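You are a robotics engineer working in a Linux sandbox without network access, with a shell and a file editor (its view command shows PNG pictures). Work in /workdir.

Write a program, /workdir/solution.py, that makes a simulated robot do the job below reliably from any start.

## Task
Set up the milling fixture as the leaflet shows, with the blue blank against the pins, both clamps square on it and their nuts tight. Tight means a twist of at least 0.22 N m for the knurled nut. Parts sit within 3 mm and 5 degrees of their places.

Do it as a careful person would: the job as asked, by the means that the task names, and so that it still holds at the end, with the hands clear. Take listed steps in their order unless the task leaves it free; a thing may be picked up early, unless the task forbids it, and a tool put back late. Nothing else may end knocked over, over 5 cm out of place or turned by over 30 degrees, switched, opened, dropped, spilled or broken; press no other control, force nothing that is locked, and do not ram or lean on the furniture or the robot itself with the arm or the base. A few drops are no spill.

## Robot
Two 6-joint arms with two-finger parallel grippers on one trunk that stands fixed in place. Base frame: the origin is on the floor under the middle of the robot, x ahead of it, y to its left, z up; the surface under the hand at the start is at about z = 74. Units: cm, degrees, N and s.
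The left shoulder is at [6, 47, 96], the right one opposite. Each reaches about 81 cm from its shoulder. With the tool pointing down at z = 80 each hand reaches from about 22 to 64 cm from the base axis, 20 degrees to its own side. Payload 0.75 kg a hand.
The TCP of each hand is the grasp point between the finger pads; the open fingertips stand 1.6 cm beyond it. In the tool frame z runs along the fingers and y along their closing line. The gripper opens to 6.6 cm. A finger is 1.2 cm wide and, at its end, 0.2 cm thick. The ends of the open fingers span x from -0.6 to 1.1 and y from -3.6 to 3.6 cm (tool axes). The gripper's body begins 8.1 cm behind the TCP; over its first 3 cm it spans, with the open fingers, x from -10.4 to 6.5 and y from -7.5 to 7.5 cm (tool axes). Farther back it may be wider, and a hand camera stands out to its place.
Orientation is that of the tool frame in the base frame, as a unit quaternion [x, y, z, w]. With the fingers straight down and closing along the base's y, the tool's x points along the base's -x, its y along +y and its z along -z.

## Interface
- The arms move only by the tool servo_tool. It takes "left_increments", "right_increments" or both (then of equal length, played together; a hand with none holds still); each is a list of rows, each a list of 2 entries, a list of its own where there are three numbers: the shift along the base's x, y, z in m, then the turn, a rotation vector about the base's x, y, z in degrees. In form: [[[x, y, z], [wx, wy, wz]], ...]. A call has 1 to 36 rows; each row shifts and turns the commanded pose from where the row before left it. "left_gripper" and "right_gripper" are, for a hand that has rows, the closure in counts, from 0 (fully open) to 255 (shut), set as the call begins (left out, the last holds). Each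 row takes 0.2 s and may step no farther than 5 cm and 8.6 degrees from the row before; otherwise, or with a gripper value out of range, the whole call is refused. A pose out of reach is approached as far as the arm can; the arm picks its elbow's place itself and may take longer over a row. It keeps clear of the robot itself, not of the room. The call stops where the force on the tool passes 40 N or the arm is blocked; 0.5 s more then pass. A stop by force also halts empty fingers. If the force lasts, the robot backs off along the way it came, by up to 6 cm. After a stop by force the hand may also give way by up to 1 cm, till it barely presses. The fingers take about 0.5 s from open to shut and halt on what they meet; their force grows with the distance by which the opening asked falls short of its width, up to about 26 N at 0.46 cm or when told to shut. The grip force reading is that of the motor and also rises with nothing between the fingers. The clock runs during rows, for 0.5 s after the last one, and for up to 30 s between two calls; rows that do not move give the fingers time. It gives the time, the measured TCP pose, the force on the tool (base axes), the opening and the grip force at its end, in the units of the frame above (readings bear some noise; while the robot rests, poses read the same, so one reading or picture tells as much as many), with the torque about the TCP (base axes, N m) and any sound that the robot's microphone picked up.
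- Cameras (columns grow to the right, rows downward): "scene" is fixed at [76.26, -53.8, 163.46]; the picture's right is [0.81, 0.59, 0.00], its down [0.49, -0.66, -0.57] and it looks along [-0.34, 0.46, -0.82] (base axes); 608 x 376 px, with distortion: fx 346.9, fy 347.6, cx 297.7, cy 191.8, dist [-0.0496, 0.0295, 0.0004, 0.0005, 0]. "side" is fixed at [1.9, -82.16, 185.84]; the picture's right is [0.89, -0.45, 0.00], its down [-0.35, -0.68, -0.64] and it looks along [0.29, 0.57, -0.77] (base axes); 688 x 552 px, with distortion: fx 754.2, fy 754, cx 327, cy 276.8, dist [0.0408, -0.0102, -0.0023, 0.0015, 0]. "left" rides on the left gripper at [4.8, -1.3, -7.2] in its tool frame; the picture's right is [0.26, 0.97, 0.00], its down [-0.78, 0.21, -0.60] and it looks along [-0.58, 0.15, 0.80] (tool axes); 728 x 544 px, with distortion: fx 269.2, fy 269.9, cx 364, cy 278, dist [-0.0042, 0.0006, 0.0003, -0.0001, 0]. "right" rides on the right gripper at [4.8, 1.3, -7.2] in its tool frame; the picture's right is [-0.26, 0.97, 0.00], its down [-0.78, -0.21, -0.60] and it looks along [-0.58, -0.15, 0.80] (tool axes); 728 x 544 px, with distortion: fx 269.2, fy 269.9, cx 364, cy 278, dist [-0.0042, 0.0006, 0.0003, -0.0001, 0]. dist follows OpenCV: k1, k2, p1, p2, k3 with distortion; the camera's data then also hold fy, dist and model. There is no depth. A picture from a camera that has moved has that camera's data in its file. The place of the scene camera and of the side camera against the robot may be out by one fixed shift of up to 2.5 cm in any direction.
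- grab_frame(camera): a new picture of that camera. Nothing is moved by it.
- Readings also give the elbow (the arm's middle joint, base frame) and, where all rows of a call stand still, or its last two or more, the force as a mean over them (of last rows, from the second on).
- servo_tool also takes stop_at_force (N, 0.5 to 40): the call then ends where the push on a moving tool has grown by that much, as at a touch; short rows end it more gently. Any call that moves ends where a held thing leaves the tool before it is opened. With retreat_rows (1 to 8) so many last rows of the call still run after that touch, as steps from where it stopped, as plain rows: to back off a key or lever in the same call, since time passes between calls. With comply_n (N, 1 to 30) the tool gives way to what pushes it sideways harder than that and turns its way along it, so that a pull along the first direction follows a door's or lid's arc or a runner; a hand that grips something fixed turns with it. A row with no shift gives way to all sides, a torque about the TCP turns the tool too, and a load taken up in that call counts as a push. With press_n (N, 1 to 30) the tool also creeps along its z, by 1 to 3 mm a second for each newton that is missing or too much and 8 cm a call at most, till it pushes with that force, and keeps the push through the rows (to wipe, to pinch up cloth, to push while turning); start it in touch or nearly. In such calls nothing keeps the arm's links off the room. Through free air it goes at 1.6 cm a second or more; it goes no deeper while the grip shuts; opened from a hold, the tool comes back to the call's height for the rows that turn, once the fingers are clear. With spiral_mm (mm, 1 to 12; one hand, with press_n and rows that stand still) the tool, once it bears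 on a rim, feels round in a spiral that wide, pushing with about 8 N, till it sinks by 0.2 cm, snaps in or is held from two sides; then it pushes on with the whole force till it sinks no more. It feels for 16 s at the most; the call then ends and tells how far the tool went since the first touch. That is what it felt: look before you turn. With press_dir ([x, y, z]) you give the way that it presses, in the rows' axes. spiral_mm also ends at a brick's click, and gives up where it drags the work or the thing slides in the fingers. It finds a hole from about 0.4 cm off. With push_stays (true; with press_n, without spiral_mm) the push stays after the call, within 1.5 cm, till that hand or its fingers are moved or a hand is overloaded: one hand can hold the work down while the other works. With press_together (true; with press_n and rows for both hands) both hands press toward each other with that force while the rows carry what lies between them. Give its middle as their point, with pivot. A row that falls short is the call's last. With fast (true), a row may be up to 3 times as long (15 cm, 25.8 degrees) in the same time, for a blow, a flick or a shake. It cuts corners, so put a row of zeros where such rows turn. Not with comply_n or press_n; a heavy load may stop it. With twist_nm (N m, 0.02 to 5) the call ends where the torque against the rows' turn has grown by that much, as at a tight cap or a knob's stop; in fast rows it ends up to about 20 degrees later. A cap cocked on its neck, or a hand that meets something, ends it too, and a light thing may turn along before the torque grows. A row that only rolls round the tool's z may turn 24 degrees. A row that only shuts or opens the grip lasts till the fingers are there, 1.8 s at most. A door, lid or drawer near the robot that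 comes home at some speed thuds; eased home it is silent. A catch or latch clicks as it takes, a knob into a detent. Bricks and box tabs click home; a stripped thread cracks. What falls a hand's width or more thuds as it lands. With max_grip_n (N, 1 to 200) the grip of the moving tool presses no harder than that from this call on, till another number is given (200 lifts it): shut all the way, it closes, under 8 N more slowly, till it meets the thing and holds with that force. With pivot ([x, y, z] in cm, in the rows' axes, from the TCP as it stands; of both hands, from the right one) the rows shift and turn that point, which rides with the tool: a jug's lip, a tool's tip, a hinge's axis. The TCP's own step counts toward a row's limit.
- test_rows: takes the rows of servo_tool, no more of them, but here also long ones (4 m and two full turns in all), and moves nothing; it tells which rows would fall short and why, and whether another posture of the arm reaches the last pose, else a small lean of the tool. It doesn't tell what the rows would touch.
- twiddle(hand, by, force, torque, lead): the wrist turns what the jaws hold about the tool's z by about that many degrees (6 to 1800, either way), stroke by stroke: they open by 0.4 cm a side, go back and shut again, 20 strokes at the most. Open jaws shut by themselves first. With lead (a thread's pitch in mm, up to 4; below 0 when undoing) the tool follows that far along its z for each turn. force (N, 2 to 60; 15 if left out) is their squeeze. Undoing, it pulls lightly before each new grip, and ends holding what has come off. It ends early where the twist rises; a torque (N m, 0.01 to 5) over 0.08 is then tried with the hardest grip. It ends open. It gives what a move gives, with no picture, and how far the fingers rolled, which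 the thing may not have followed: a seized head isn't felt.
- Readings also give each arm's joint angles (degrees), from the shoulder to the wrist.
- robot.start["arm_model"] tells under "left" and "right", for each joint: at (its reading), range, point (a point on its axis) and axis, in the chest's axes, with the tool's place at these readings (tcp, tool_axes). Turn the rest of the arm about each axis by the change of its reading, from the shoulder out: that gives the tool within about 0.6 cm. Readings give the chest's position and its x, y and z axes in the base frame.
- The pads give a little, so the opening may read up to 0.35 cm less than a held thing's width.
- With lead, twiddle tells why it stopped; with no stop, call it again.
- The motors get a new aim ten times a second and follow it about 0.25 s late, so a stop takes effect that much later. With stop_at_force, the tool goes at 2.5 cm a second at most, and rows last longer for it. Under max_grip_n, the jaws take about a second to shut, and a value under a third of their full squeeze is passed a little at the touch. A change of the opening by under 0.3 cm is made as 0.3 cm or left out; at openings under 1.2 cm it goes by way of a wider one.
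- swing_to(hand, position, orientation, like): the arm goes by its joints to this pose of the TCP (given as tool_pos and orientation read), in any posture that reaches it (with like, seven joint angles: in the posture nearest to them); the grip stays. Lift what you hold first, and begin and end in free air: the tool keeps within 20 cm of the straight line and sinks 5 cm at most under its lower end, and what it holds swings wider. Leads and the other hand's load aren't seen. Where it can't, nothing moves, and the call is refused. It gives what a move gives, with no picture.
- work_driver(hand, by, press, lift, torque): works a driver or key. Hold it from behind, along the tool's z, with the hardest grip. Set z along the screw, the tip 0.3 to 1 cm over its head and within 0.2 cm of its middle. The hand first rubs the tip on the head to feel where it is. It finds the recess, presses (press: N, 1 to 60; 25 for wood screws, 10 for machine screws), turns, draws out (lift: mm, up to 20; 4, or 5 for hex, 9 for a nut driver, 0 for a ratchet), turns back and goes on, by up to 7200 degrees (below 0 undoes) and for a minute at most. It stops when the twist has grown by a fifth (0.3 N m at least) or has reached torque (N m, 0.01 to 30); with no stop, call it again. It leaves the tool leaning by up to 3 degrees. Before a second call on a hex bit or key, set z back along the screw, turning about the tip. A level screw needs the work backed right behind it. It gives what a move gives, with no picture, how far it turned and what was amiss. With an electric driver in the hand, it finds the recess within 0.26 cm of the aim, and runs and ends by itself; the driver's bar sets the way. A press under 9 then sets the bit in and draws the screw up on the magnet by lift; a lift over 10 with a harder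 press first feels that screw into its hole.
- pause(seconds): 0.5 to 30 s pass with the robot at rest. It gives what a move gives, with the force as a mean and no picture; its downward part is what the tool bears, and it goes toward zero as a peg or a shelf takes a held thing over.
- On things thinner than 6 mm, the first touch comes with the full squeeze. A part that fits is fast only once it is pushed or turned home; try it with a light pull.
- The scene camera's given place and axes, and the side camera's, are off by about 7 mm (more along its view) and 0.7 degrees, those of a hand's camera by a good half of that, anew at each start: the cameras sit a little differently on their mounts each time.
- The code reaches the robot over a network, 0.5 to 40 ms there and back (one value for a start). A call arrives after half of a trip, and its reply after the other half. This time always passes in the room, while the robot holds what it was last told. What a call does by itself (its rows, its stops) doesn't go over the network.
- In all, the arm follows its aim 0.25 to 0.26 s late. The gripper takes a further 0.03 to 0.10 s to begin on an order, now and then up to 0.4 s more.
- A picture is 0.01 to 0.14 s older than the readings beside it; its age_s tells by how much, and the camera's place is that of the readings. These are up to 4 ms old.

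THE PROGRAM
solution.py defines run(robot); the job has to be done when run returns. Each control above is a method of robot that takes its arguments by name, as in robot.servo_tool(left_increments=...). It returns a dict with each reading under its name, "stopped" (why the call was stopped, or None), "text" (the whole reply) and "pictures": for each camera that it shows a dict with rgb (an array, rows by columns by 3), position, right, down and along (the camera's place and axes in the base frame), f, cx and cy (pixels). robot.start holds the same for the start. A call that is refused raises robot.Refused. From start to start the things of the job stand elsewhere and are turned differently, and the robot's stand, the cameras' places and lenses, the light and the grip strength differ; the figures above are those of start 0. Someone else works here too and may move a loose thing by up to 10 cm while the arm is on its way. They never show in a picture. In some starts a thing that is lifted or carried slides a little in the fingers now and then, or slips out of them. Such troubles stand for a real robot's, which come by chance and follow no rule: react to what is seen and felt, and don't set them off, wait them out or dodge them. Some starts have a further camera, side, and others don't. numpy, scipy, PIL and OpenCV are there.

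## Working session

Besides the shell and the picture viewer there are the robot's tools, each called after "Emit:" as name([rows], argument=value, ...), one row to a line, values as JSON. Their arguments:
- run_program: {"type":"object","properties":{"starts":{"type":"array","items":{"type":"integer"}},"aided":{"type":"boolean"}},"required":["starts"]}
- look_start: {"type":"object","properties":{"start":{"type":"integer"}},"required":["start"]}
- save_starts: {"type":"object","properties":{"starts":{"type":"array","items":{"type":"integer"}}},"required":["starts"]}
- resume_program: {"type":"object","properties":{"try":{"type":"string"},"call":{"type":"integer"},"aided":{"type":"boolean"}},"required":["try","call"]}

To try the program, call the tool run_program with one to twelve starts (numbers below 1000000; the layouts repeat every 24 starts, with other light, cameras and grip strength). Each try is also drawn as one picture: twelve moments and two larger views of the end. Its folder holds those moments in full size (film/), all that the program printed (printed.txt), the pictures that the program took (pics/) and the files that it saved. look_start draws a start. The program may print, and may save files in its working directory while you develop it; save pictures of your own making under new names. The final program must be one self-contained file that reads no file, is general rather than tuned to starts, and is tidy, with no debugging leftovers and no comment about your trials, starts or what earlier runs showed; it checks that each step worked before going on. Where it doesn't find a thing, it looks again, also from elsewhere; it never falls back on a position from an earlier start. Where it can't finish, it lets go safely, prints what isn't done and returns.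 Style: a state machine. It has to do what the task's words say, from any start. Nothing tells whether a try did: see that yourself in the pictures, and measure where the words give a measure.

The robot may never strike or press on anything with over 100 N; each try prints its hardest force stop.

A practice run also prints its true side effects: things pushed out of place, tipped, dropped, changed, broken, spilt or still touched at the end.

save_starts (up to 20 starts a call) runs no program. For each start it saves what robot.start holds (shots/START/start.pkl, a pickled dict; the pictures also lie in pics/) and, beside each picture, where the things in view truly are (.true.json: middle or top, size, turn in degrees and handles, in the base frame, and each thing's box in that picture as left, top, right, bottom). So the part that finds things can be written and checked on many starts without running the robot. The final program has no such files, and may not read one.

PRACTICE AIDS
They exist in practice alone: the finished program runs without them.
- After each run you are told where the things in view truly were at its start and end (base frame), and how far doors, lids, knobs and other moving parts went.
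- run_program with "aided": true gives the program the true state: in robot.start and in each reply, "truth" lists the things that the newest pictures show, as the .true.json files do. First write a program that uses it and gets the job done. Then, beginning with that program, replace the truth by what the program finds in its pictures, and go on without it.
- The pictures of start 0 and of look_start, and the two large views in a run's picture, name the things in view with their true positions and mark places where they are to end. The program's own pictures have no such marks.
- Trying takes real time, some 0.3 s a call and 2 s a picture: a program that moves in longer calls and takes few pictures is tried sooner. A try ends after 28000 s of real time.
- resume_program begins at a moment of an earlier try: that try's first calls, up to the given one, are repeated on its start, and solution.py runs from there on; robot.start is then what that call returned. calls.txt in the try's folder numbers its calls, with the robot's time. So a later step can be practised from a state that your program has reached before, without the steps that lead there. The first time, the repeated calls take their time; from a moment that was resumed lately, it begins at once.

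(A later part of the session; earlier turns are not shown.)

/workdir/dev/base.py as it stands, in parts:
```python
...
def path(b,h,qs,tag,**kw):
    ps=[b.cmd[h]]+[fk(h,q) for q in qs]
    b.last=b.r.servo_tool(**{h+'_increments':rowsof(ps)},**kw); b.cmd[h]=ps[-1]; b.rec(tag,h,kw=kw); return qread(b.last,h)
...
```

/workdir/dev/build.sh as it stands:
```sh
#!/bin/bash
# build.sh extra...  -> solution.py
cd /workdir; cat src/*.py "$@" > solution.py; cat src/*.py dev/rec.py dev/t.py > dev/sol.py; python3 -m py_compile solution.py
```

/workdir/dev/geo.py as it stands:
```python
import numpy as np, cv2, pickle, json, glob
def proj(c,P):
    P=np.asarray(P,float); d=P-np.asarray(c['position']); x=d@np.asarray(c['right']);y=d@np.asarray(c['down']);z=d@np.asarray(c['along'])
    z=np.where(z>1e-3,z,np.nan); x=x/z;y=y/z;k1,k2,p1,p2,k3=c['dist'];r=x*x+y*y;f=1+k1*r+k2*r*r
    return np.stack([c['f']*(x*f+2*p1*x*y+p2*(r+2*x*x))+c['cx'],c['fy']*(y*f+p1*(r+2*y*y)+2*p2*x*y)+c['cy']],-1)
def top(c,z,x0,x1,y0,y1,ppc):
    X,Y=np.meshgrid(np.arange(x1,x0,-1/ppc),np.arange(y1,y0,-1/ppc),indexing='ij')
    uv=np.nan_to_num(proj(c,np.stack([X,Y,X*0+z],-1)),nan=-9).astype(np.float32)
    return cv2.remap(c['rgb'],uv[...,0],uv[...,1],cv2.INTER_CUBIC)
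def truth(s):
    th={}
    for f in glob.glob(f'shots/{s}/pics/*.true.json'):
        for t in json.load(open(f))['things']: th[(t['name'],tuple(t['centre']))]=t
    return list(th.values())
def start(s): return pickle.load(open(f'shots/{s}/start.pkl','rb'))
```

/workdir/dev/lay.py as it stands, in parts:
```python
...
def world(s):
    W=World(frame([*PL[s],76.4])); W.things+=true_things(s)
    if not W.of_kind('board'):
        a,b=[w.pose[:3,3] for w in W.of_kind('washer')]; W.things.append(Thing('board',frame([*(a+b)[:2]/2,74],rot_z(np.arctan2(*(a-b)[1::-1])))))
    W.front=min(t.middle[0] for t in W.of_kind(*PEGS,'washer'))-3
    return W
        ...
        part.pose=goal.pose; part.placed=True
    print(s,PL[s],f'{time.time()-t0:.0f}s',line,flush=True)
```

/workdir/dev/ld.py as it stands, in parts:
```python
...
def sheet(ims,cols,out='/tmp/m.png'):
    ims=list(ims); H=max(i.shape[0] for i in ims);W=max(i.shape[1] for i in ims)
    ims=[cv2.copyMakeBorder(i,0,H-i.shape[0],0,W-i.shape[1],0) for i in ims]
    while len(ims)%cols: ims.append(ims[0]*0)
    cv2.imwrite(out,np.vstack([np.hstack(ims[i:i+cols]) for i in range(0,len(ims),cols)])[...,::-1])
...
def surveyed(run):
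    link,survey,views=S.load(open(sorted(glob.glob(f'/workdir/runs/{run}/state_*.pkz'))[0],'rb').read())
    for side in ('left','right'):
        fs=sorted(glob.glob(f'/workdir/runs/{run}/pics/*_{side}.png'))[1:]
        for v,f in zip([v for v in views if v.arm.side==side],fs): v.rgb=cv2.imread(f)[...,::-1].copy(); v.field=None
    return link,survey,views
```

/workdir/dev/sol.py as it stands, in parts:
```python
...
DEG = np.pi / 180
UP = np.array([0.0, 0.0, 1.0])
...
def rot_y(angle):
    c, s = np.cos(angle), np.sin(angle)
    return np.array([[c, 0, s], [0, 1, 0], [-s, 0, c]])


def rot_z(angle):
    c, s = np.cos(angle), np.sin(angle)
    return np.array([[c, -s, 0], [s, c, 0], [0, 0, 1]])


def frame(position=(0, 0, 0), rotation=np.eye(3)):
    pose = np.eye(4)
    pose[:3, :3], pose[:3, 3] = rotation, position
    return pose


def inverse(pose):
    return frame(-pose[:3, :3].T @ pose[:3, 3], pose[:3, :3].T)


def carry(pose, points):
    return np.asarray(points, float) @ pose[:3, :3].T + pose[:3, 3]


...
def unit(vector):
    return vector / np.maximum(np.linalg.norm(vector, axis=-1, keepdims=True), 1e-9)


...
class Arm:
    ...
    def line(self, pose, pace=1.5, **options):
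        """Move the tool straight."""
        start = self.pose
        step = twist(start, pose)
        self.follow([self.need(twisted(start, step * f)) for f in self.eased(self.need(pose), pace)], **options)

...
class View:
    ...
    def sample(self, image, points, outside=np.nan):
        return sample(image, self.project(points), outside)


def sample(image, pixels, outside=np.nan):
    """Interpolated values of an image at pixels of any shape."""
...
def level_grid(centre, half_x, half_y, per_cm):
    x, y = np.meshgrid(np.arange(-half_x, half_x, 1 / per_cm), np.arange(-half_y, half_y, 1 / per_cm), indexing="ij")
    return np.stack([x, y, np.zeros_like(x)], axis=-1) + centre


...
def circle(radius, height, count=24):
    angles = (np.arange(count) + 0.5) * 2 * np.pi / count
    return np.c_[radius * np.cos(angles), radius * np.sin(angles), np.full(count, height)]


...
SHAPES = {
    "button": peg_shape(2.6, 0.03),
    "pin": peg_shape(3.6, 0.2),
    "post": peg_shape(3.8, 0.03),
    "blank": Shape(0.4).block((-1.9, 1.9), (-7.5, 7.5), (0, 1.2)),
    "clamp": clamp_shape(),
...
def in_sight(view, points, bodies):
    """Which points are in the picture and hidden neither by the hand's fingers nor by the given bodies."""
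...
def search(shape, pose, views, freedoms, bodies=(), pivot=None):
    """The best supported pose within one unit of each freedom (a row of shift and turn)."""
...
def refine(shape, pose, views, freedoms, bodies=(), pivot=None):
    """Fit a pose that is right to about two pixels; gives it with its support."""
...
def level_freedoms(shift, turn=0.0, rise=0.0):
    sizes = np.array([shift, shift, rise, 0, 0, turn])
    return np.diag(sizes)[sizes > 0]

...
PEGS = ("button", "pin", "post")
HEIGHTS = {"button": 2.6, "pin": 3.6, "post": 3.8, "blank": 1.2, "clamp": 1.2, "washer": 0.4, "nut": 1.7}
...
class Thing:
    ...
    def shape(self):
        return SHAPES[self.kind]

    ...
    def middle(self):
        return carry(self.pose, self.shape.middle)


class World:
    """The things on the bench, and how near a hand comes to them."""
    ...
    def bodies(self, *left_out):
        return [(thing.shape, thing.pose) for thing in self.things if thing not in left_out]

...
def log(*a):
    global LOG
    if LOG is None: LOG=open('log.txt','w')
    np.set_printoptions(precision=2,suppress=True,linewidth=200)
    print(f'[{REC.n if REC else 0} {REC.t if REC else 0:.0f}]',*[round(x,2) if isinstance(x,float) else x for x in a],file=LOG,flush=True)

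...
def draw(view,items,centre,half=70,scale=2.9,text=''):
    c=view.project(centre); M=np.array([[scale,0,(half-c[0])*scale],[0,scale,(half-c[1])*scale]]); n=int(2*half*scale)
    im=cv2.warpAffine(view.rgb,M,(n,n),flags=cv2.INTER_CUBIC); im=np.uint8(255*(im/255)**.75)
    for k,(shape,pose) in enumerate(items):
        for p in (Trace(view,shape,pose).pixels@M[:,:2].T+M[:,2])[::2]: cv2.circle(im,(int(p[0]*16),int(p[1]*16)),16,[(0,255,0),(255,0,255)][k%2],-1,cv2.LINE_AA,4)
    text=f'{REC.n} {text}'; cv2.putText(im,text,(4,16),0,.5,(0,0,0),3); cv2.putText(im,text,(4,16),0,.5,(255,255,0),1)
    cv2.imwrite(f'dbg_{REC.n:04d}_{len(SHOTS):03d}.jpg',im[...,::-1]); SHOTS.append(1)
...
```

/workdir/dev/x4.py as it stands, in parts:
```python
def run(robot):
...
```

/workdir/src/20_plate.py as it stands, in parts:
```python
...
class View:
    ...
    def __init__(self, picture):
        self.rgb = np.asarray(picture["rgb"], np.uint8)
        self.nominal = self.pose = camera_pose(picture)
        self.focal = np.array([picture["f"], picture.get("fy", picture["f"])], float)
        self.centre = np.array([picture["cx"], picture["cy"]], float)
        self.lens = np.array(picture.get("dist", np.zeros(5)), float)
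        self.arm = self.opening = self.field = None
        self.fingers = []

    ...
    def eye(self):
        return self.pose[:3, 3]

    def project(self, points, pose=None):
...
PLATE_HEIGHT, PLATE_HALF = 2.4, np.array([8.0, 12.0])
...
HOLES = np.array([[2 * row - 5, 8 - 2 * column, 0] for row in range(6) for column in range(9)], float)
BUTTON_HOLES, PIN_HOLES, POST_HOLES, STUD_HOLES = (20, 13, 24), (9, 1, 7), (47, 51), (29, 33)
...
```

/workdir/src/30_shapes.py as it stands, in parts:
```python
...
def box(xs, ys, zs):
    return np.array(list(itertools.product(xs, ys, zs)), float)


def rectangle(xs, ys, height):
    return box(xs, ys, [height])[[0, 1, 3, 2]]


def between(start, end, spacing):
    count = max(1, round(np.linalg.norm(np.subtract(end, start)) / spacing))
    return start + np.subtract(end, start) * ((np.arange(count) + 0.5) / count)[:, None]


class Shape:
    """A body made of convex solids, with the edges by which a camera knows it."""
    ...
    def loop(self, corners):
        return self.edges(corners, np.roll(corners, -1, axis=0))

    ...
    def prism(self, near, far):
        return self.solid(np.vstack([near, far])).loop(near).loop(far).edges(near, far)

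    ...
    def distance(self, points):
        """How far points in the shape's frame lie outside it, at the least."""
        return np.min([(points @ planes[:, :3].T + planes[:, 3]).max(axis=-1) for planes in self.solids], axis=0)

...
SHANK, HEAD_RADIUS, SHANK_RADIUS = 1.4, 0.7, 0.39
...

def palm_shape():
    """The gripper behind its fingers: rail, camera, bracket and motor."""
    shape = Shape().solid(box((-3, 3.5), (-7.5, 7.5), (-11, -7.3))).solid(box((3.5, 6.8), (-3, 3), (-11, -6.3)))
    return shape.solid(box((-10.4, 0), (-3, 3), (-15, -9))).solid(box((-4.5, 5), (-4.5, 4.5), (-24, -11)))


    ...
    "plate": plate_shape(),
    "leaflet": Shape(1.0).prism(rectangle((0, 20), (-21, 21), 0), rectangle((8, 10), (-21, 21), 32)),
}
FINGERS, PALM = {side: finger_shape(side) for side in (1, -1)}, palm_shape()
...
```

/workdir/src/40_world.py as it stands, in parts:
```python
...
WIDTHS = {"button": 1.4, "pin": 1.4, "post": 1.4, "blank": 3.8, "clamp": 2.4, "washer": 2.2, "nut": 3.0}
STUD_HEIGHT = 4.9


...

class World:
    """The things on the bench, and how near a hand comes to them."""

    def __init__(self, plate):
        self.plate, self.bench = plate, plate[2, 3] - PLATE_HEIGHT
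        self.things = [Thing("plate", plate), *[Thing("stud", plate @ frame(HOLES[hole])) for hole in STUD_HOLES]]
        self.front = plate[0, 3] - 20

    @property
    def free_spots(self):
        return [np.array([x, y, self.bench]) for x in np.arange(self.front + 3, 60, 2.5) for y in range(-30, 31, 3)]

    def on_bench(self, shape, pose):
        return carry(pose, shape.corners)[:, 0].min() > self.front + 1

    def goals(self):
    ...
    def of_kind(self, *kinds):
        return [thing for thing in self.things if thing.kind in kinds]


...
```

```bash
cd /workdir && cat > dev/t11.py <<'E'
import sys; sys.path.insert(0,'/workdir/dev')
from ld import *
import geo,os
os.chdir('/workdir')
NAME={'rest button':'button','locating pin':'pin','heel post':'post','blued blank':'blank','strap clamp':'clamp','thick washer':'washer','knurled nut':'nut','pin stand':'stand','washer board':'board'}
def true_things(s,bench=74.0):
    out=[]
    for t in geo.truth(s%24):
        k=NAME[t['name']]; R=rot_z((t['yaw']+(90 if k in('blank','clamp') else 0))*DEG)
        if k in PEGS and t['tilt']>45: P=frame([*t['centre'][:2],bench+.7],rot_z((t['yaw']+90)*DEG)@rot_y(np.pi/2))@frame([0,0,-HEIGHTS[k]/2])
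        else: P=frame([*t['centre'][:2],t['foot_top_z'][0]-74+bench],R)@frame([-SHAPES[k].middle[0],0,0])
        out.append(Thing(k,P))
    return out
if __name__=='__main__':
  pts={}
  for s in range(12):
    link,survey,views=surveyed(f'013_start{s}'); b=survey.plate[2,3]-2.4; W=World(survey.plate); W.things+=true_things(s,b)
    grid=level_grid([52,0,b],22,52,.5).reshape(-1,3); wood={}
    for a in survey.arms:
        c=np.vstack([v.sample(v.rgb.astype(np.float32),grid[in_sight(v,grid,[])],0) for v in views if v.arm is a]); wood[a]=np.median(c,0)
        pts.setdefault('wood',[]).append(np.log((c[::40]+8)/(wood[a]+8)))
    print(s,[w.round() for w in wood.values()])
    for t in W.things[3:]:
        vs=sorted([v for v in views if in_sight(v,t.middle[None],W.bodies(t))[0]],key=lambda v:np.linalg.norm(v.eye-t.middle))[:4]
        P=search(t.shape,t.pose,vs,level_freedoms(1.2),W.bodies(t)); P,sup=refine(t.shape,P,vs,level_freedoms(.5,.1),W.bodies(t))
        print('  ',t.kind,len(vs),round(sup,2),end='')
        z={'button':2.1,'pin':2.6,'post':2.7,'washer':.4,'nut':1.3}.get(t.kind,t.shape.middle[2]*2)
        pr=carry(P,[[x,y,z] for x,y in (((.3,0),(-.3,0),(0,.3),(0,-.3)) if t.kind in PEGS else ((.75,0),(-.75,0),(0,.75),(0,-.75)) if t.kind in('nut','washer') else ((1.2,.7),(1.2,-.7)))])
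        for v in vs: pts.setdefault(t.kind,[]).append(np.log((v.sample(v.rgb.astype(np.float32),pr,0)+8)/(wood[v.arm]+8)))
    print()
  im=np.full((800,1600,3),255,np.uint8)
  for k,col in dict(wood=(200,200,120),button=(0,0,0),pin=(255,0,0),post=(255,150,0),blank=(0,0,255),clamp=(120,0,120),washer=(0,200,0),nut=(0,200,200),stand=(100,150,255),board=(255,100,255)).items():
    c=np.vstack(pts[k]); l=c.mean(1); br=c[:,2]-c[:,0]; g=c[:,1]-(c[:,0]+c[:,2])/2
    for x,y,z in zip(br,l,g): cv2.circle(im,(int(300+x*250),int(200-y*250)),2,col,-1); cv2.circle(im,(int(1100+x*250),int(400-z*800)),2,col,-1)
  for x in np.arange(-1,2.1,.5): cv2.line(im,(int(300+x*250),0),(int(300+x*250),800),(200,200,200)); cv2.line(im,(0,int(200+x*250)),(800,int(200+x*250)),(200,200,200))
  sheet([im],1)
E
python3 dev/t11.py | cut -c1-330
```

```text
0 [array([199., 180., 155.], dtype=float32), array([213., 189., 165.], dtype=float32)]
   button 4 0.63   button 4 0.71   button 4 0.71   pin 4 0.43   pin 4 0.41   pin 4 0.37   post 4 0.71   post 4 0.58   blank 4 0.66   clamp 4 0.75   washer 4 0.64   clamp 4 0.74   washer 4 0.68   nut 4 0.48   nut 4 0.39   stand 4 0.73
1 [array([211., 189., 170.], dtype=float32), array([176., 159., 143.], dtype=float32)]
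   button 4 0.63   button 4 0.74   button 4 0.69   pin 3 0.44   pin 4 0.34   pin 4 0.46   post 4 0.57   post 4 0.54   blank 4 0.73   clamp 4 0.63   washer 4 0.68   clamp 4 0.71   washer 4 0.66   nut 4 0.34   nut 4 0.45   board 4 0.58
2 [array([155., 151., 133.], dtype=float32), array([150., 143., 126.], dtype=float32)]
   button 4 0.74   button 4 0.74   button 4 0.51   pin 3 0.39   pin 4 0.61   pin 4 0.51   post 4 0.71   post 2 0.63   blank 4 0.69   clamp 4 0.76   washer 4 0.8   clamp 4 0.73   washer 4 0.8   nut 4 0.43   nut 4 0.48   stand 4 0.69
3 [array([159., 147., 128.], dtype=float32), array([143., 144., 132.], dtype=float32)]
   button 4 0.71   button 4 0.66   button 4 0.56   pin 4 0.4   pin 4 0.32   pin 4 0.15   post 4 0.68   post 4 0.62   blank 4 0.65   clamp 4 0.63   washer 4 0.68   clamp 4 0.54   washer 4 0.65   nut 4 0.39   nut 4 0.32   board 4 0.62
4 [array([161., 148., 122.], dtype=float32), array([187., 171., 143.], dtype=float32)]
   button 3 0.59   button 4 0.63   button 2 0.58   pin 4 0.19   pin 4 0.5   pin 4 0.53   post 3 0.62   post 4 0.66   blank 4 0.7   clamp 4 0.8   washer 4 0.64   clamp 4 0.77   washer 4 0.56   nut 4 0.51   nut 4 0.52   stand 4 0.78
5 [array([171., 149., 123.], dtype=float32), array([167., 151., 128.], dtype=float32)]
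   button 4 0.64   button 4 0.67   button 4 0.72   pin 4 0.48   pin 4 0.43   pin 4 0.53   post 4 0.68   post 4 0.55   blank 4 0.71   clamp 4 0.74   washer 4 0.8   clamp 4 0.76   washer 4 0.8   nut 4 0.47   nut 4 0.48   board 4 0.69
6 [array([154., 136., 115.], dtype=float32), array([171., 150., 126.], dtype=float32)]
   button 4 0.72   button 4 0.72   button 4 0.61   pin 4 0.39   pin 4 0.42   pin 4 0.37   post 4 0.64   post 4 0.69   blank 4 0.65   clamp 4 0.67   washer 4 0.6   clamp 4 0.68   washer 4 0.59   nut 4 0.37   nut 4 0.38   stand 4 0.73
7 [array([179., 159., 138.], dtype=float32), array([175., 164., 145.], dtype=float32)]
   button 4 0.71   button 2 0.57   button 4 0.63   pin 4 0.42   pin 4 0.46   pin 4 0.51   post 3 0.6   post 4 0.62   blank 4 0.69   clamp 4 0.74   washer 4 0.78   clamp 4 0.77   washer 3 0.62   nut 4 0.49   nut 4 0.48   board 3 0.73
8 [array([163., 146., 124.], dtype=float32), array([164., 147., 123.], dtype=float32)]
   button 4 0.54   button 4 0.72   button 4 0.51   pin 3 0.44   pin 4 0.43   pin 4 0.52   post 4 0.64   post 3 0.51   blank 4 0.67   clamp 4 0.71   washer 4 0.83   clamp 4 0.7   washer 4 0.8   nut 4 0.45   nut 4 0.51   board 4 0.71
9 [array([155., 142., 115.], dtype=float32), array([181., 165., 137.], dtype=float32)]
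   button 4 0.72   button 4 0.8   button 4 0.71   pin 4 0.48   pin 4 0.56   pin 4 0.59   post 4 0.69   post 4 0.63   blank 4 0.66   clamp 4 0.71   washer 3 0.64   clamp 4 0.66   washer 4 0.54   nut 4 0.42   nut 4 0.47   stand 0 0.0
10 [array([180., 162., 140.], dtype=float32), array([166., 156., 140.], dtype=float32)]
   button 4 0.75   button 4 0.69   button 4 0.62   pin 3 0.58   pin 4 0.38   pin 4 0.5   post 4 0.67   post 4 0.66   blank 4 0.67   clamp 4 0.75   washer 4 0.78   clamp 4 0.69   washer 4 0.81   nut 4 0.48   nut 4 0.43   board 4 0.68
11 [array([176., 155., 129.], dtype=float32), array([169., 151., 127.], dtype=float32)]
   button 4 0.55   button 4 0.72   button 3 0.58   pin 4 0.35   pin 4 0.5   pin 4 0.47   post 4 0.65   post 4 0.66   blank 4 0.68   clamp 4 0.74   washer 4 0.79   clamp 4 0.72   washer 4 0.65   nut 4 0.45   nut 4 0.45   board 4 0.64
```

View /tmp/m.png

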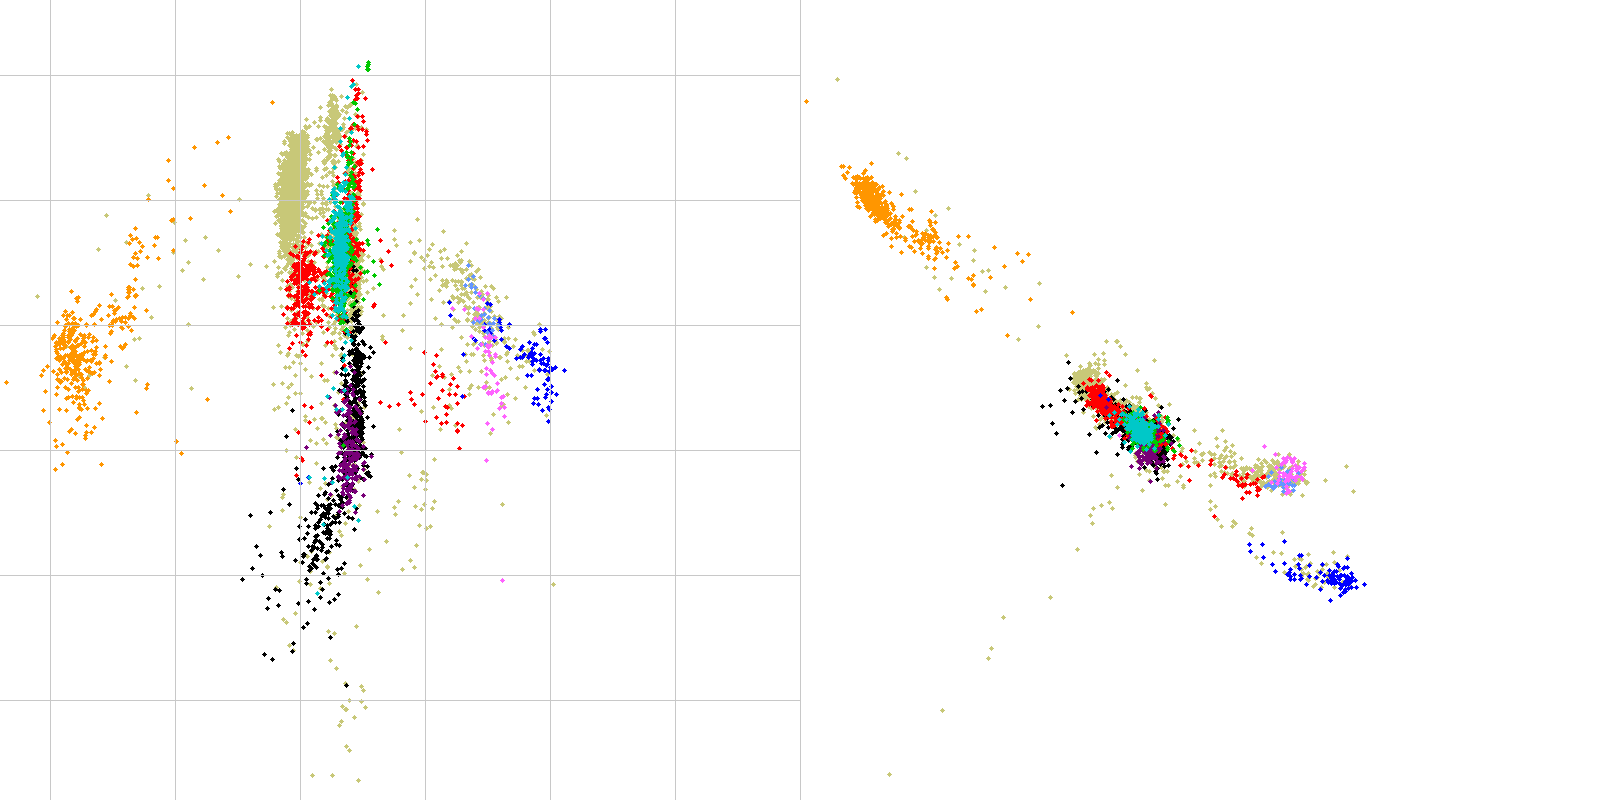

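```bash
cd /workdir && python3 - <<'E'
import sys; sys.path.insert(0,'/workdir/dev')
from t11 import *
# stand holes, in the stand's frame
ims=[]
for s in (0,2,4,6):
    link,survey,views=surveyed(f'013_start{s}'); b=survey.plate[2,3]-2.4
    t=[t for t in true_things(s,b) if t.kind=='stand'][0]
    vs=sorted([v for v in views if in_sight(v,carry(t.pose,t.shape.corners),[]).all()],key=lambda v:np.linalg.norm(v.eye-t.middle))[:3]
    P=search(t.shape,t.pose,vs,level_freedoms(1.2)); P,sup=refine(t.shape,P,vs,level_freedoms(.5,.1))
    g=level_grid([0,0,2.2],9,9,20); im=vs[0].sample(vs[0].rgb,carry(P,g),0); ims.append(im)
    d=cv2.GaussianBlur(im[...,2].astype(np.float32),(0,0),3); m=(d<np.median(d)*.55).astype(np.uint8); n,l,st,c=cv2.connectedComponentsWithStats(m)
    print(s,sup,sorted([(round(x[1]/20-9,1),round(x[0]/20-9,1),round((a[4]/np.pi)**.5/20,2)) for x,a in zip(c[1:].tolist(),st[1:].tolist())]))
sheet(ims,4)
E
```

```text
0 0.7789685631103268 [(-8.9, 3.5, 0.11), (-4.6, 5.0, 0.37), (-4.5, -5.0, 0.42), (-4.5, -0.0, 0.4), (-0.2, 8.2, 1.22), (0.0, -5.0, 0.41), (-0.0, -0.0, 0.41), (-0.0, 5.0, 0.39), (4.5, -5.0, 0.41), (4.5, 0.0, 0.4), (7.3, 3.1, 0.27)]
2 0.6462972325401724 [(-7.3, -8.6, 0.71), (6.5, -2.7, 0.73), (8.2, -5.0, 1.46), (8.2, 2.9, 2.11)]
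4 0.8052348703913065 [(-7.5, -8.7, 0.83), (-4.5, -5.1, 0.41), (-4.5, -0.1, 0.38), (-4.5, 4.9, 0.37), (0.0, -5.0, 0.4), (-0.0, -0.0, 0.38), (-0.0, 5.0, 0.39), (4.5, -5.0, 0.4), (4.5, -0.1, 0.37)]
6 0.7532581612301861 [(-8.4, -8.8, 0.45), (-4.5, -5.0, 0.4), (-4.5, -0.0, 0.38), (-4.5, 5.0, 0.33), (-0.0, -5.0, 0.4), (-0.0, -0.0, 0.38), (-0.0, 5.0, 0.37), (1.2, 8.6, 0.53), (4.5, -5.0, 0.39), (4.5, -0.0, 0.38)]
```

```bash
cd /workdir && python3 - <<'E'
p='/workdir/src/30_shapes.py'; s=open(p).read()
s=s.replace('''    "leaflet": Shape(1.0).prism(rectangle((0, 20), (-21, 21), 0), rectangle((8, 10), (-21, 21), 32)),
''','''    "leaflet": leaflet_shape(),
''')
s=s.replace('''def palm_shape():''','''def leaflet_shape():
    """A sheet that leans back from its foot on the y axis, with the base under it."""
    sheet = np.array([[0, -21, 0.3], [0, 21, 0.3], [14.1, 21, 26.7], [14.1, -21, 26.7]])
    shape = Shape(0.8).solid(np.vstack([sheet, rectangle((0, 19.5), (-21, 21), 0)])).loop(sheet)
    shape.skin = np.vstack([between(a, b, 2) for a, b in zip(between(*sheet[:2], 2), between(*sheet[:1:-1], 2))])
    return shape


def palm_shape():''')
open(p,'w').write(s)
p='/workdir/src/20_plate.py'; s=open(p).read()
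s=s.replace("self.arm = self.opening = self.field = None","self.arm = self.opening = self.field = self.colours = None")
open(p,'w').write(s)
E
cat > src/42_find.py <<'E'

# ---------------------------------------------------------------- finding things

WOOD, NOT_WOOD, STEEL, DARK, BRASS, BLUE = range(6)
COLOURS = {"leaflet": NOT_WOOD, "stand": BLUE, "board": BLUE, "blank": BLUE, "clamp": DARK, "nut": STEEL,
           "washer": STEEL, "post": BRASS, "button": DARK, "pin": STEEL}
COUNTS = {"leaflet": 1, "stand": 1, "board": 1, "blank": 1, "clamp": 2, "nut": 2, "washer": 2, "post": 2,
          "button": 3, "pin": 3}
STAND_HOLES = box((-4.5, 0, 4.5), (-5, 0, 5), [2.2])
BOARD_SEATS = box((-3, 3), [0], [1.7])
PER_CM = 3


def ramp(values, low, high):
    return np.clip((values - low) / (high - low), 0, 1)


def wood_colour(views, bench):
    """The bench's colour as one camera sees it."""
    grid = level_grid([52, 0, bench], 22, 52, 0.5).reshape(-1, 3)
    return np.median(np.vstack([view.sample(view.rgb, grid[in_sight(view, grid, [])], 0) for view in views]), axis=0)


def colour_classes(view):
    """Per class of colour, how well each pixel fits it."""
    if view.colours is None:
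        tone = np.log((cv2.GaussianBlur(view.rgb.astype(np.float32), (0, 0), 0.7) + 8) / np.float32(view.arm.wood + 8))
        light, cold = tone.mean(axis=2), tone[..., 2] - tone[..., 0]
        blue, brass = ramp(cold, 0.35, 0.55), ramp(cold, -0.2, -0.4)
        dark = ramp(light, -0.35, -0.65) * (1 - blue - brass)
        steel = ramp(cold, 0.05, 0.14) * (1 - blue) * ramp(light, -0.75, -0.45)
        other = np.minimum(blue + brass + dark + steel, 1)
        view.colours = [np.uint8(255 * fit) for fit in (1 - other, other, steel, dark, brass, blue)]
    return view.colours


def uncovered(view, bodies):
    """A mask of the pixels that show neither the fingers nor the given bodies."""
    mask = np.full(view.rgb.shape[:2], 255, np.uint8)
    for shape, pose in [*view.fingers, *bodies]:
        points = carry(pose, np.vstack([shape.corners, shape.points]))
        points = points[unit(points - view.eye) @ view.pose[:3, 2] > 0.2]
        if len(points) > 2:
            cv2.fillConvexPoly(mask, cv2.convexHull(np.int32(view.project(points))), 0)
    return cv2.erode(mask, np.ones((5, 5), np.uint8))


def colour_at(views, masks, points, colour):
    """How well points fit a class of colour, over the pictures that show them; the nearer ones count more."""
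    total, weights = np.zeros((2,) + points.shape[:-1], np.float32)
    for view, mask in zip(views, masks):
        seen = sample(np.dstack([colour_classes(view)[colour], mask]), view.project(points), 0) / np.float32(255)
        weight = seen[..., 1] * (30 ** 2 / ((points - view.eye) ** 2).sum(axis=-1)) ** 2
        total += weight * seen[..., 0]
        weights += weight
    return total / (weights + 0.003), weights / (weights + 0.003)


def rests(kind):
    """The ways a thing lies on a level: its pose there, the height at which it shows best, its distinct turns."""
    shape = SHAPES[kind]
    if kind == "leaflet":
        return [(np.eye(4), 0.2, np.arange(-20, 21, 4) * DEG)]
    period = {"stand": 180, "board": 180, "blank": 180, "clamp": 360}.get(kind, 0)
    turns = np.arange(0, period + 1e-6, 6 if period == 180 else 12)[:-1 if period else None] * DEG
    ways = [(frame(-shape.middle * [1, 1, 0]), {"board": 0.8, "stand": 2.2}.get(kind) or HEIGHTS[kind], turns)]
    if kind in PEGS:
        lying = frame([0, 0, HEAD_RADIUS], rot_y(np.pi / 2)) @ frame(-shape.middle)
        ways.append((lying, 1.0, np.arange(0, 360, 15) * DEG))
    return ways


def stencil(shape, pose, height):
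    """Weights that add up to one within a shape's section, and to minus one in a band round it."""
    half = (np.ceil((np.abs(carry(pose, shape.corners)[:, :2]).max() + 2) * PER_CM) + 0.5) / PER_CM
    grid = level_grid([0.5 / PER_CM, 0.5 / PER_CM, height - 0.1], half - 1e-6, half - 1e-6, PER_CM)
    gap = shape.distance(carry(inverse(pose), grid))
    inside, band = gap < -0.05, (gap > 0.3) & (gap < 1.0 + 0.02 * shape.radius)
    return np.float32(inside / inside.sum()), np.float32(band / band.sum())


def best_views(views, thing, bodies, count=4):
    """The pictures that show most of a thing from nearest."""
    spots = carry(thing.pose, thing.shape.points[::len(thing.shape.points) // 8])
    worth = [in_sight(view, spots, bodies).mean() / np.linalg.norm(view.eye - thing.middle) for view in views]
    return [views[i] for i in np.argsort(worth)[::-1][:count] if worth[i] > 0]


def is_upright(pose):
    return pose[2, 2] > 0.9


def fit_resting(thing, views, bodies, shift, turn):
    """Fit a thing that rests on a level, within so much of where it is thought to be; gives the support."""
    if is_upright(thing.pose) and thing.kind in (*PEGS, "washer", "nut"):
        turn = 0.0
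    pose = search(thing.shape, thing.pose, views, level_freedoms(shift, turn), bodies)
    thing.pose, support = refine(thing.shape, pose, views, level_freedoms(0.4, min(turn, 0.1)), bodies)
    return support


def guesses_on_bench(world, views, masks, kind, centre, half):
    """Poses on the bench at which the colours suggest a thing, each with a score."""
    shape, guesses = SHAPES[kind], []
    for rest, height, turns in rests(kind):
        grid = level_grid([*centre[:2], world.bench + height], *half, PER_CM)
        fit, known = colour_at(views, masks, grid, COLOURS[kind])
        scores = []
        for turn in turns:
            inside, band = stencil(shape, frame(rotation=rot_z(turn)) @ rest, height)
            within, seen, beside = (cv2.filter2D(image, -1, weights, borderType=cv2.BORDER_CONSTANT)
                                    for image, weights in ((fit, inside), (known, inside), (fit, band)))
            scores.append(within / np.maximum(seen, 0.6) - beside)
        best = np.max(scores, axis=0)
        peaks = (best == cv2.dilate(best, np.ones((7, 7)))) & (best > 0.25)
        for score, turn, spot in zip(best[peaks], turns[np.argmax(scores, axis=0)[peaks]], grid[peaks]):
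            pose = frame([*spot[:2], world.bench], rot_z(turn)) @ rest
            if world.margin(carry(pose, shape.middle)) > 0:
                guesses.append((score, pose))
                if kind == "clamp" or not is_upright(rest):
                    guesses.append((score, frame([*spot[:2], world.bench], rot_z(turn + np.pi)) @ rest))
    return sorted(guesses, key=lambda guess: -guess[0])


def guesses_in_seats(world, views, kind):
    """The holes and seats at which the colours suggest a thing, each with a score."""
    if kind in PEGS:
        seats = [carry(stand.pose, STAND_HOLES) for stand in world.of_kind("stand")]
        seats = np.vstack([*seats, carry(world.plate, np.delete(HOLES, STUD_HOLES, axis=0))]) - SHANK * UP
    elif kind == "washer" and world.of_kind("board"):
        seats = carry(world.of_kind("board")[0].pose, BOARD_SEATS)
    else:
        return []
    tops = seats[:, None] + circle(0.4 if kind in PEGS else 0.8, HEIGHTS[kind], 6)
    fit = colour_at(views, [uncovered(view, []) for view in views], tops, COLOURS[kind])[0].mean(axis=1)
    return [(0.7 * score, frame(seat)) for score, seat in zip(fit, seats) if score > 0.6]


def find(world, views, kind, centre, half):
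    """Things of a kind in a region that the world does not know yet, the surest first."""
    bodies = world.bodies()
    masks = [uncovered(view, bodies) for view in views]
    tried = [(guess, 0.5) for guess in guesses_on_bench(world, views, masks, kind, centre, half)[:6 * COUNTS[kind]]]
    tried += [(guess, 0.15) for guess in guesses_in_seats(world, views, kind)]
    rated = []
    for (score, pose), shift in tried:
        thing = Thing(kind, pose)
        if np.all(np.abs(thing.middle - centre)[:2] < half) and not world.occupied(thing):
            size = 3 if kind == "leaflet" else 1
            support = fit_resting(thing, best_views(views, thing, bodies), bodies, size * shift, 0.15 / size)
            if support > (0.24 if COLOURS[kind] in (STEEL, NOT_WOOD) else 0.36):
                rated.append((support + 0.4 * score, thing))
                thing.info = (round(float(score), 2), round(float(support), 2))
    found = []
    for _, thing in sorted(rated, key=lambda pair: -pair[0]):
        if not any(overlap(thing, other) for other in found):
            found.append(thing)
    return found


def bench_outline(world, views):
    """The corners of the wood round the plate."""
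    grid = level_grid([55, 0, world.bench], 40, 62, 1)
    wood, known = colour_at(views, [uncovered(view, []) for view in views], grid, WOOD)
    near_plate = np.all(np.abs(carry(inverse(world.plate), grid))[..., :2] < PLATE_HALF + 6, axis=-1)
    solid = cv2.morphologyEx(np.uint8((wood > 0.6) & (known > 0.5)), cv2.MORPH_OPEN, np.ones((3, 3)))
    labels = cv2.connectedComponents(solid, connectivity=4)[1]
    ours = np.isin(labels, labels[near_plate & (labels > 0)])
    return cv2.convexHull(np.float32(grid[ours][:, :2]))
E
python3 - <<'E'
p='/workdir/src/40_world.py'; s=open(p).read()
s=s.replace('''        self.front = plate[0, 3] - 20

    @property
    def free_spots(self):
        return [np.array([x, y, self.bench]) for x in np.arange(self.front + 3, 60, 2.5) for y in range(-30, 31, 3)]

    def on_bench(self, shape, pose):
        return carry(pose, shape.corners)[:, 0].min() > self.front + 1
''','''        self.outline = None

    def margin(self, point):
        """How far within the bench's edge a point lies."""
        return cv2.pointPolygonTest(self.outline, (float(point[0]), float(point[1])), True)

    def occupied(self, thing):
        return any(overlap(thing, other) for other in self.things)
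''')
s=s.replace('''class World:''','''def overlap(one, other):
    """Whether the core of either thing lies in the other."""
    def within(a, b):
        core = carry(a.pose, a.shape.middle + 0.6 * (a.shape.corners - a.shape.middle))
        return (b.shape.distance(carry(inverse(b.pose), core)) < 0).mean() > 0.55 - 0.5 * (b.kind not in HOLDERS)

    return within(one, other) or (one.kind not in HOLDERS and within(other, one))


class World:''')
s=s.replace('STUD_HEIGHT = 4.9','STUD_HEIGHT = 4.9\nHOLDERS = ("plate", "stand", "board", "stud")')
open(p,'w').write(s)
E
cat > dev/t12.py <<'E'
import sys; sys.path.insert(0,'/workdir/dev')
from t11 import *
import time
def detect(run,verbose=True):
    link,survey,views=surveyed(run); W=World(survey.plate); s=int(run.split('start')[1]); t0=time.time()
    for v in views: v.colours=None
    for a in survey.arms: a.wood=wood_colour([v for v in views if v.arm is a],W.bench)
    W.outline=bench_outline(W,views); T=true_things(s,W.bench); line=''
    for kind,count in COUNTS.items():
        f=find(W,views,kind,np.array([55,0,W.bench]),(33,59))
        W.things+=f[:count]; line+=f'\n  {kind} ' if 0 else f' | {kind[:3]}'
        for i,t in enumerate(f[:count+2]):
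            d=[np.linalg.norm(t.middle-u.middle) for u in T if u.kind==kind]; u=[u for u in T if u.kind==kind][np.argmin(d)] if d else None
            bad=u is not None and (min(d)>1.5 or t.pose[:3,2]@u.pose[:3,2]<.95 or (kind=='clamp' and t.pose[:3,0]@u.pose[:3,0]<.95))
            line+=(' ' if i<count else ' x')+f'{t.info[0]:.2f}/{t.info[1]:.2f}'.replace('0.','')+(f'!!{t.middle.round()}' if bad and i<count or kind=='leaflet' else '')
        if len(f)<count: line+=' MISSING'
    print(run,f'{time.time()-t0:.0f}s',line,flush=True)
    return link,survey,views,W
if __name__=='__main__':
    for r in sys.argv[1:]: detect(r)
E
bash dev/build.sh; python3 dev/t12.py 013_start{0,3,4,6}
```

```text
013_start0 16s  | lea MISSING | sta 88/74 | boa 81/55 | bla 91/70 | cla 75/72 72/68 | nut 82/47 81/39 | was 69/67 70/64 | pos 81/71 42/59 | but 84/71 87/63 MISSING | pin 96/44 91/43 94/41
013_start3 15s  | lea MISSING | sta 75/62 | boa 82/57 | bla 93/66 | cla 75/63 71/51 | nut 81/40 84/29 | was 68/68 68/65 x56/31 | pos 79/63 52/52 | but 74/71 73/68 MISSING | pin 81/40 65/43 MISSING
013_start4 14s  | lea 76/57!![83.  8. 87.] | sta 83/79 | boa 81/67 x67/38 x65/36 | bla 92/73 | cla 76/79 76/77 | nut 82/52 83/51 | was 70/64 69/65 | pos 84/62 70/64 | but 86/57 71/63 65/64 | pin 93/50 97/46 MISSING
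013_start6 14s  | lea 43/36!![73.  2. 87.] | sta 88/76 | boa 79/65 | bla 90/68 | cla 84/68 78/67 | nut 77/38 77/37 | was 70/60 68/59 | pos 83/69 83/64 | but 88/72 MISSING | pin 94/42 92/39 93/37
```

```bash
cd /workdir && cat > dev/t13.py <<'E'
import sys; sys.path.insert(0,'/workdir/dev')
from t12 import *
ims=[]
for run in sys.argv[1:]:
    link,survey,views,W=detect(run); s=int(run.split('start')[1])
    for u in true_things(s,W.bench):
        if any(t.kind==u.kind and np.linalg.norm(t.middle-u.middle)<1.5 for t in W.things): continue
        bodies=W.bodies(); masks=[uncovered(v,bodies) for v in views]
        g=guesses_on_bench(W,views,masks,u.kind,u.middle,(4,4))+guesses_in_seats(W,views,u.kind)
        print(u.kind,u.middle,[(round(float(a),2),carry(p,u.shape.middle).round(1),W.occupied(Thing(u.kind,p))) for a,p in g[:5]])
        vs=best_views(views,u,bodies); print(fit_resting(u,vs,bodies,1.0,.3),u.middle)
        for v in (vs*2)[:4]: ims.append(draw(v,u.shape,u.pose,bodies,half=35,scale=4))
        for h in (1.0,HEIGHTS[u.kind]):
            f,k=colour_at(views,masks,level_grid([*u.middle[:2],W.bench+h],5,5,3),COLOURS[u.kind]); ims.append(cv2.resize(np.uint8(255*np.dstack([f,f,k])),(280,280),interpolation=0))
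sheet(ims,6)
E
python3 dev/t13.py 013_start{0,3,4,6}
```

```text
013_start0 15s  | lea MISSING | sta 88/74 | boa 81/55 | bla 91/70 | cla 75/72 72/68 | nut 82/47 81/39 | was 69/67 70/64 | pos 81/71 42/59 | but 84/71 87/63 MISSING | pin 96/44 91/43 94/41
button [30.9  -4.8  75.25] [(0.64, array([30.6, -4.1, 74.6]), False), (0.64, array([30.6, -4.1, 74.6]), False), (0.62, array([30.6, -5.1, 75.2]), False)]
0.7439434650317347 [30.59 -4.86 75.25]
013_start3 16s  | lea MISSING | sta 75/62 | boa 82/57 | bla 93/66 | cla 75/63 71/51 | nut 81/40 84/29 | was 68/68 68/65 x56/31 | pos 79/63 52/52 | but 74/71 73/68 MISSING | pin 81/40 65/43 MISSING
button [32.5  12.1  75.29] [(0.68, array([32.8, 11.4, 74.6]), False), (0.68, array([32.8, 11.4, 74.6]), False), (0.46, array([32.8, 11.8, 75.3]), False)]
0.561160407845698 [32.73 11.98 75.29]
pin [29.99 37.18 74.62] [(0.9, array([30. , 37.2, 74.6]), False), (0.9, array([30. , 37.2, 74.6]), False), (0.4, array([29.3, 36.2, 75.8]), False), (0.33, array([29. , 37.8, 75.8]), False), (0.65, array([41.7, 37.9, 76.6]), True)]
0.13970356790172528 [30.03 36.52 74.62]
013_start4 15s  | lea 76/57!![83.  8. 87.] | sta 83/79 | boa 81/67 x67/38 x65/36 | bla 92/73 | cla 76/79 76/77 | nut 82/52 83/51 | was 70/64 69/65 | pos 84/62 70/64 | but 86/57 71/63 65/64 | pin 93/50 97/46 MISSING
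pin [38.61 28.81 74.59] [(0.97, array([38.6, 29.5, 74.6]), False), (0.97, array([38.6, 29.5, 74.6]), False), (0.41, array([38.6, 27.5, 75.8]), False), (0.37, array([37.3, 29.1, 75.8]), False), (0.64, array([45.3,  8.7, 76.8]), False)]
0.23389014159529464 [38.56 29.13 74.59]
013_start6 14s  | lea 43/36!![73.  2. 87.] | sta 88/76 | boa 79/65 | bla 90/68 | cla 84/68 78/67 | nut 77/38 77/37 | was 70/60 68/59 | pos 83/69 83/64 | but 88/72 MISSING | pin 94/42 92/39 93/37
button [42.   -2.   76.31] [(0.7, array([41.9, -1.7, 76.3]), True)]
0.7204798840718291 [41.93 -1.76 76.31]
button [ 56.67 -16.91  74.64] [(0.95, array([ 53.3, -14.2,  74.6]), False), (0.95, array([ 53.3, -14.2,  74.6]), False), (0.87, array([ 53.3, -16.9,  74.6]), False), (0.87, array([ 53.3, -16.9,  74.6]), False), (0.79, array([ 56.7, -16.6,  74.6]), False)]
0.5643445082036447 [ 56.69 -16.52  74.64]
```

View /tmp/m.png

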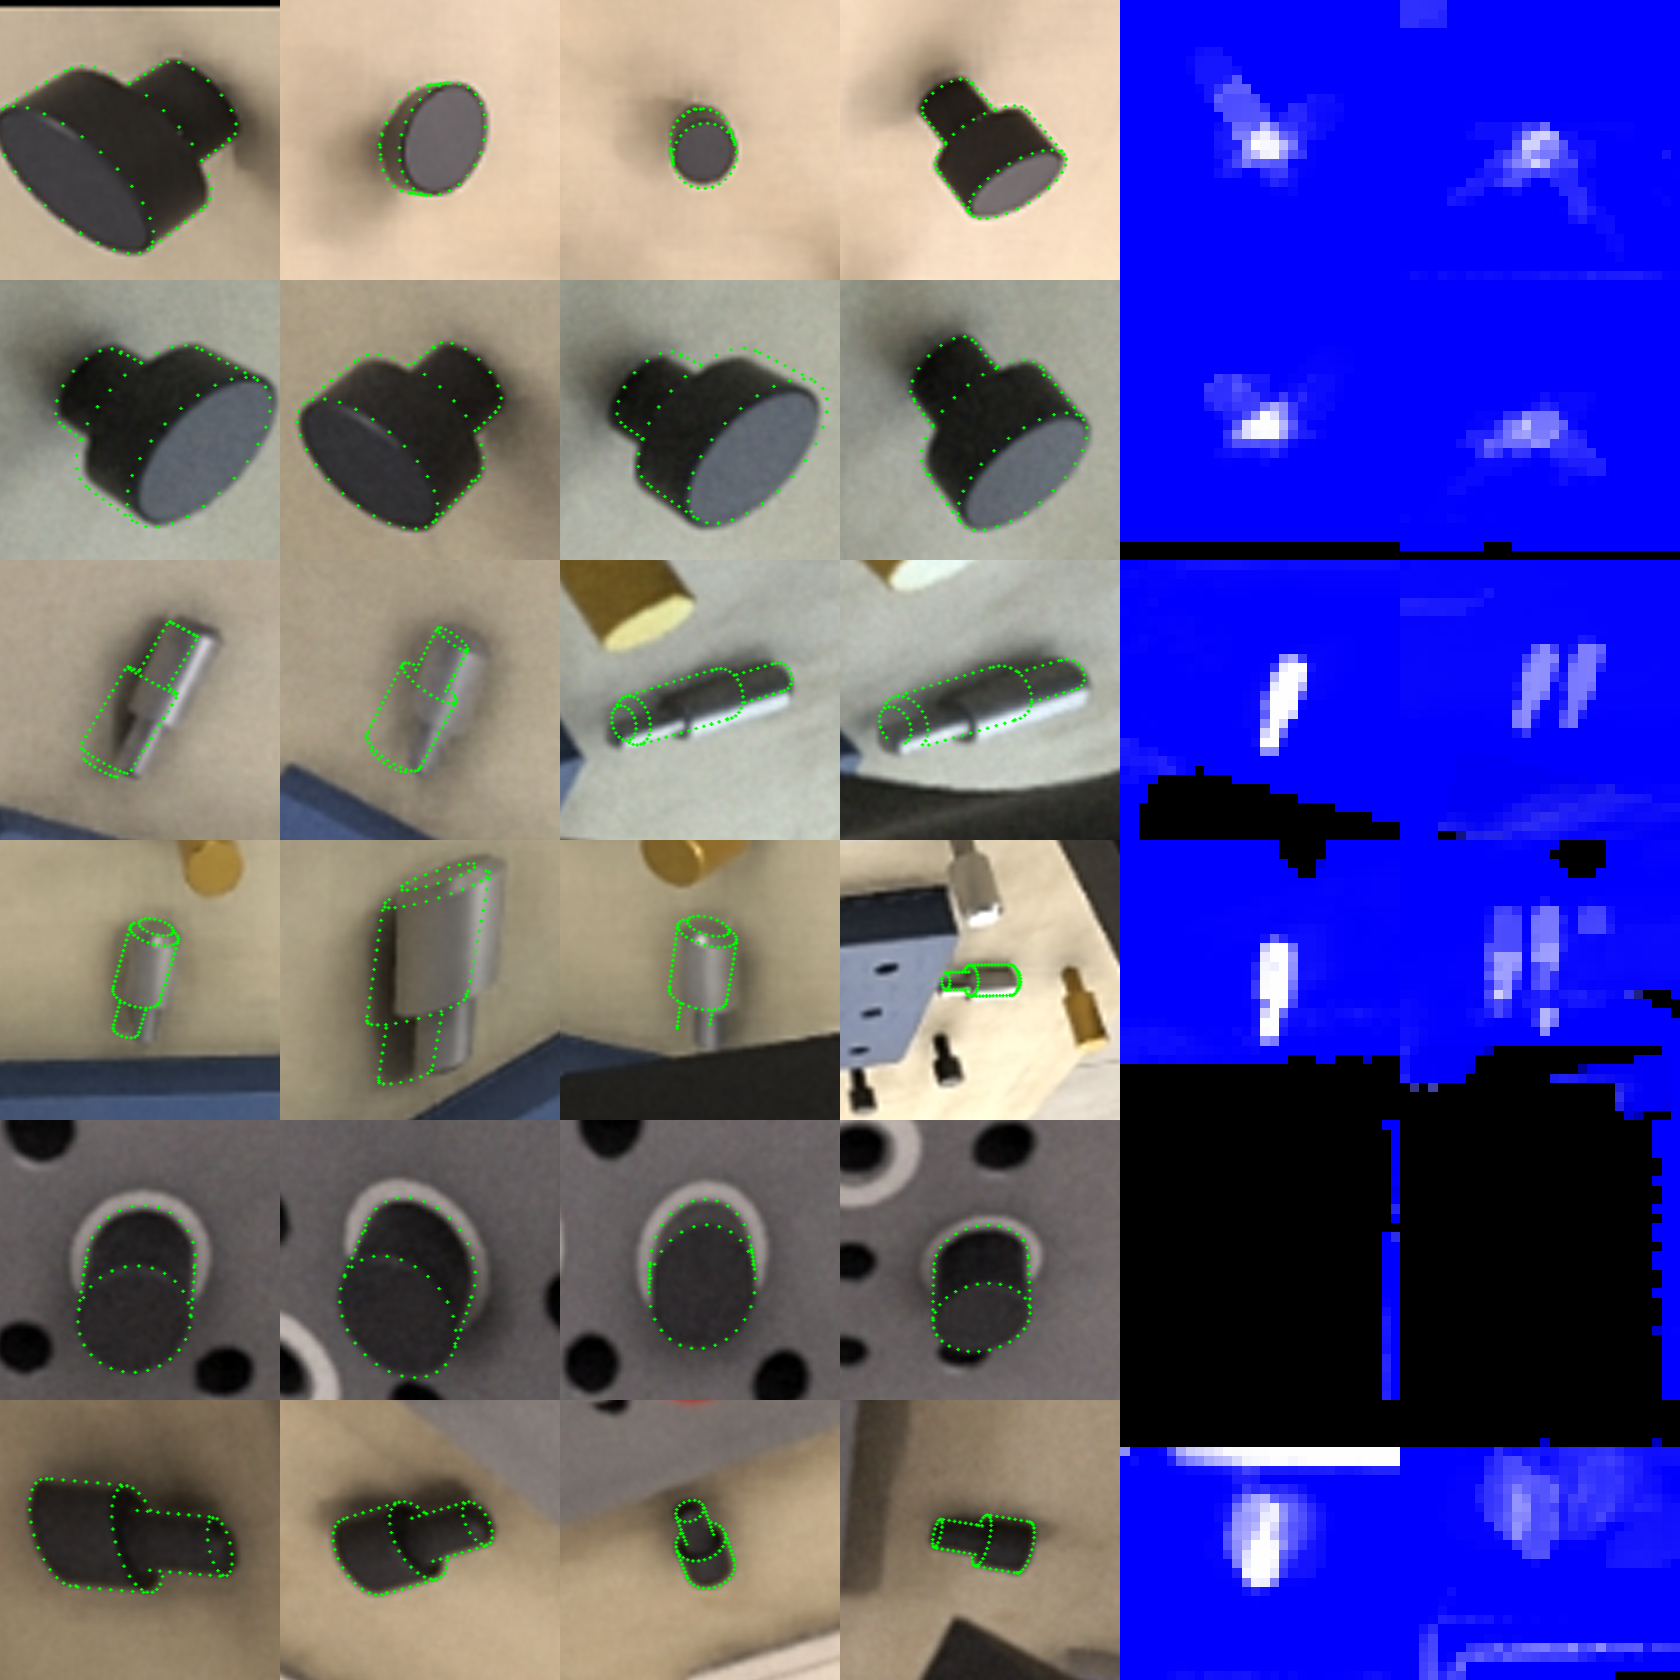

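```bash
cd /workdir && python3 - <<'E'
import sys; sys.path.insert(0,'/workdir/dev')
from t12 import *
link,survey,views,W=detect('013_start6'); bodies=W.bodies(); masks=[uncovered(v,bodies) for v in views]
ims=[]
for h,c in ((1.0,DARK),(1.0,STEEL)):
    f,k=colour_at(views,masks,level_grid([55,0,W.bench+h],36,62,3),c); ims.append(cv2.resize(np.uint8(255*np.dstack([f,f,k*.5])),None,fx=2.4,fy=2.4,interpolation=0))
for i in (15,17,20,22): 
    im=views[i].rgb.copy(); im[...,1][masks[i]==0]+=60; ims.append(cv2.resize(im,None,fx=.95,fy=.95))
sheet(ims,2)
E
```

```text
013_start6 14s  | lea 43/36!![73.  2. 87.] | sta 88/76 | boa 79/65 | bla 90/68 | cla 84/68 78/67 | nut 77/38 77/37 | was 70/60 68/59 | pos 83/69 83/64 | but 88/72 MISSING | pin 94/42 92/39 93/37
```

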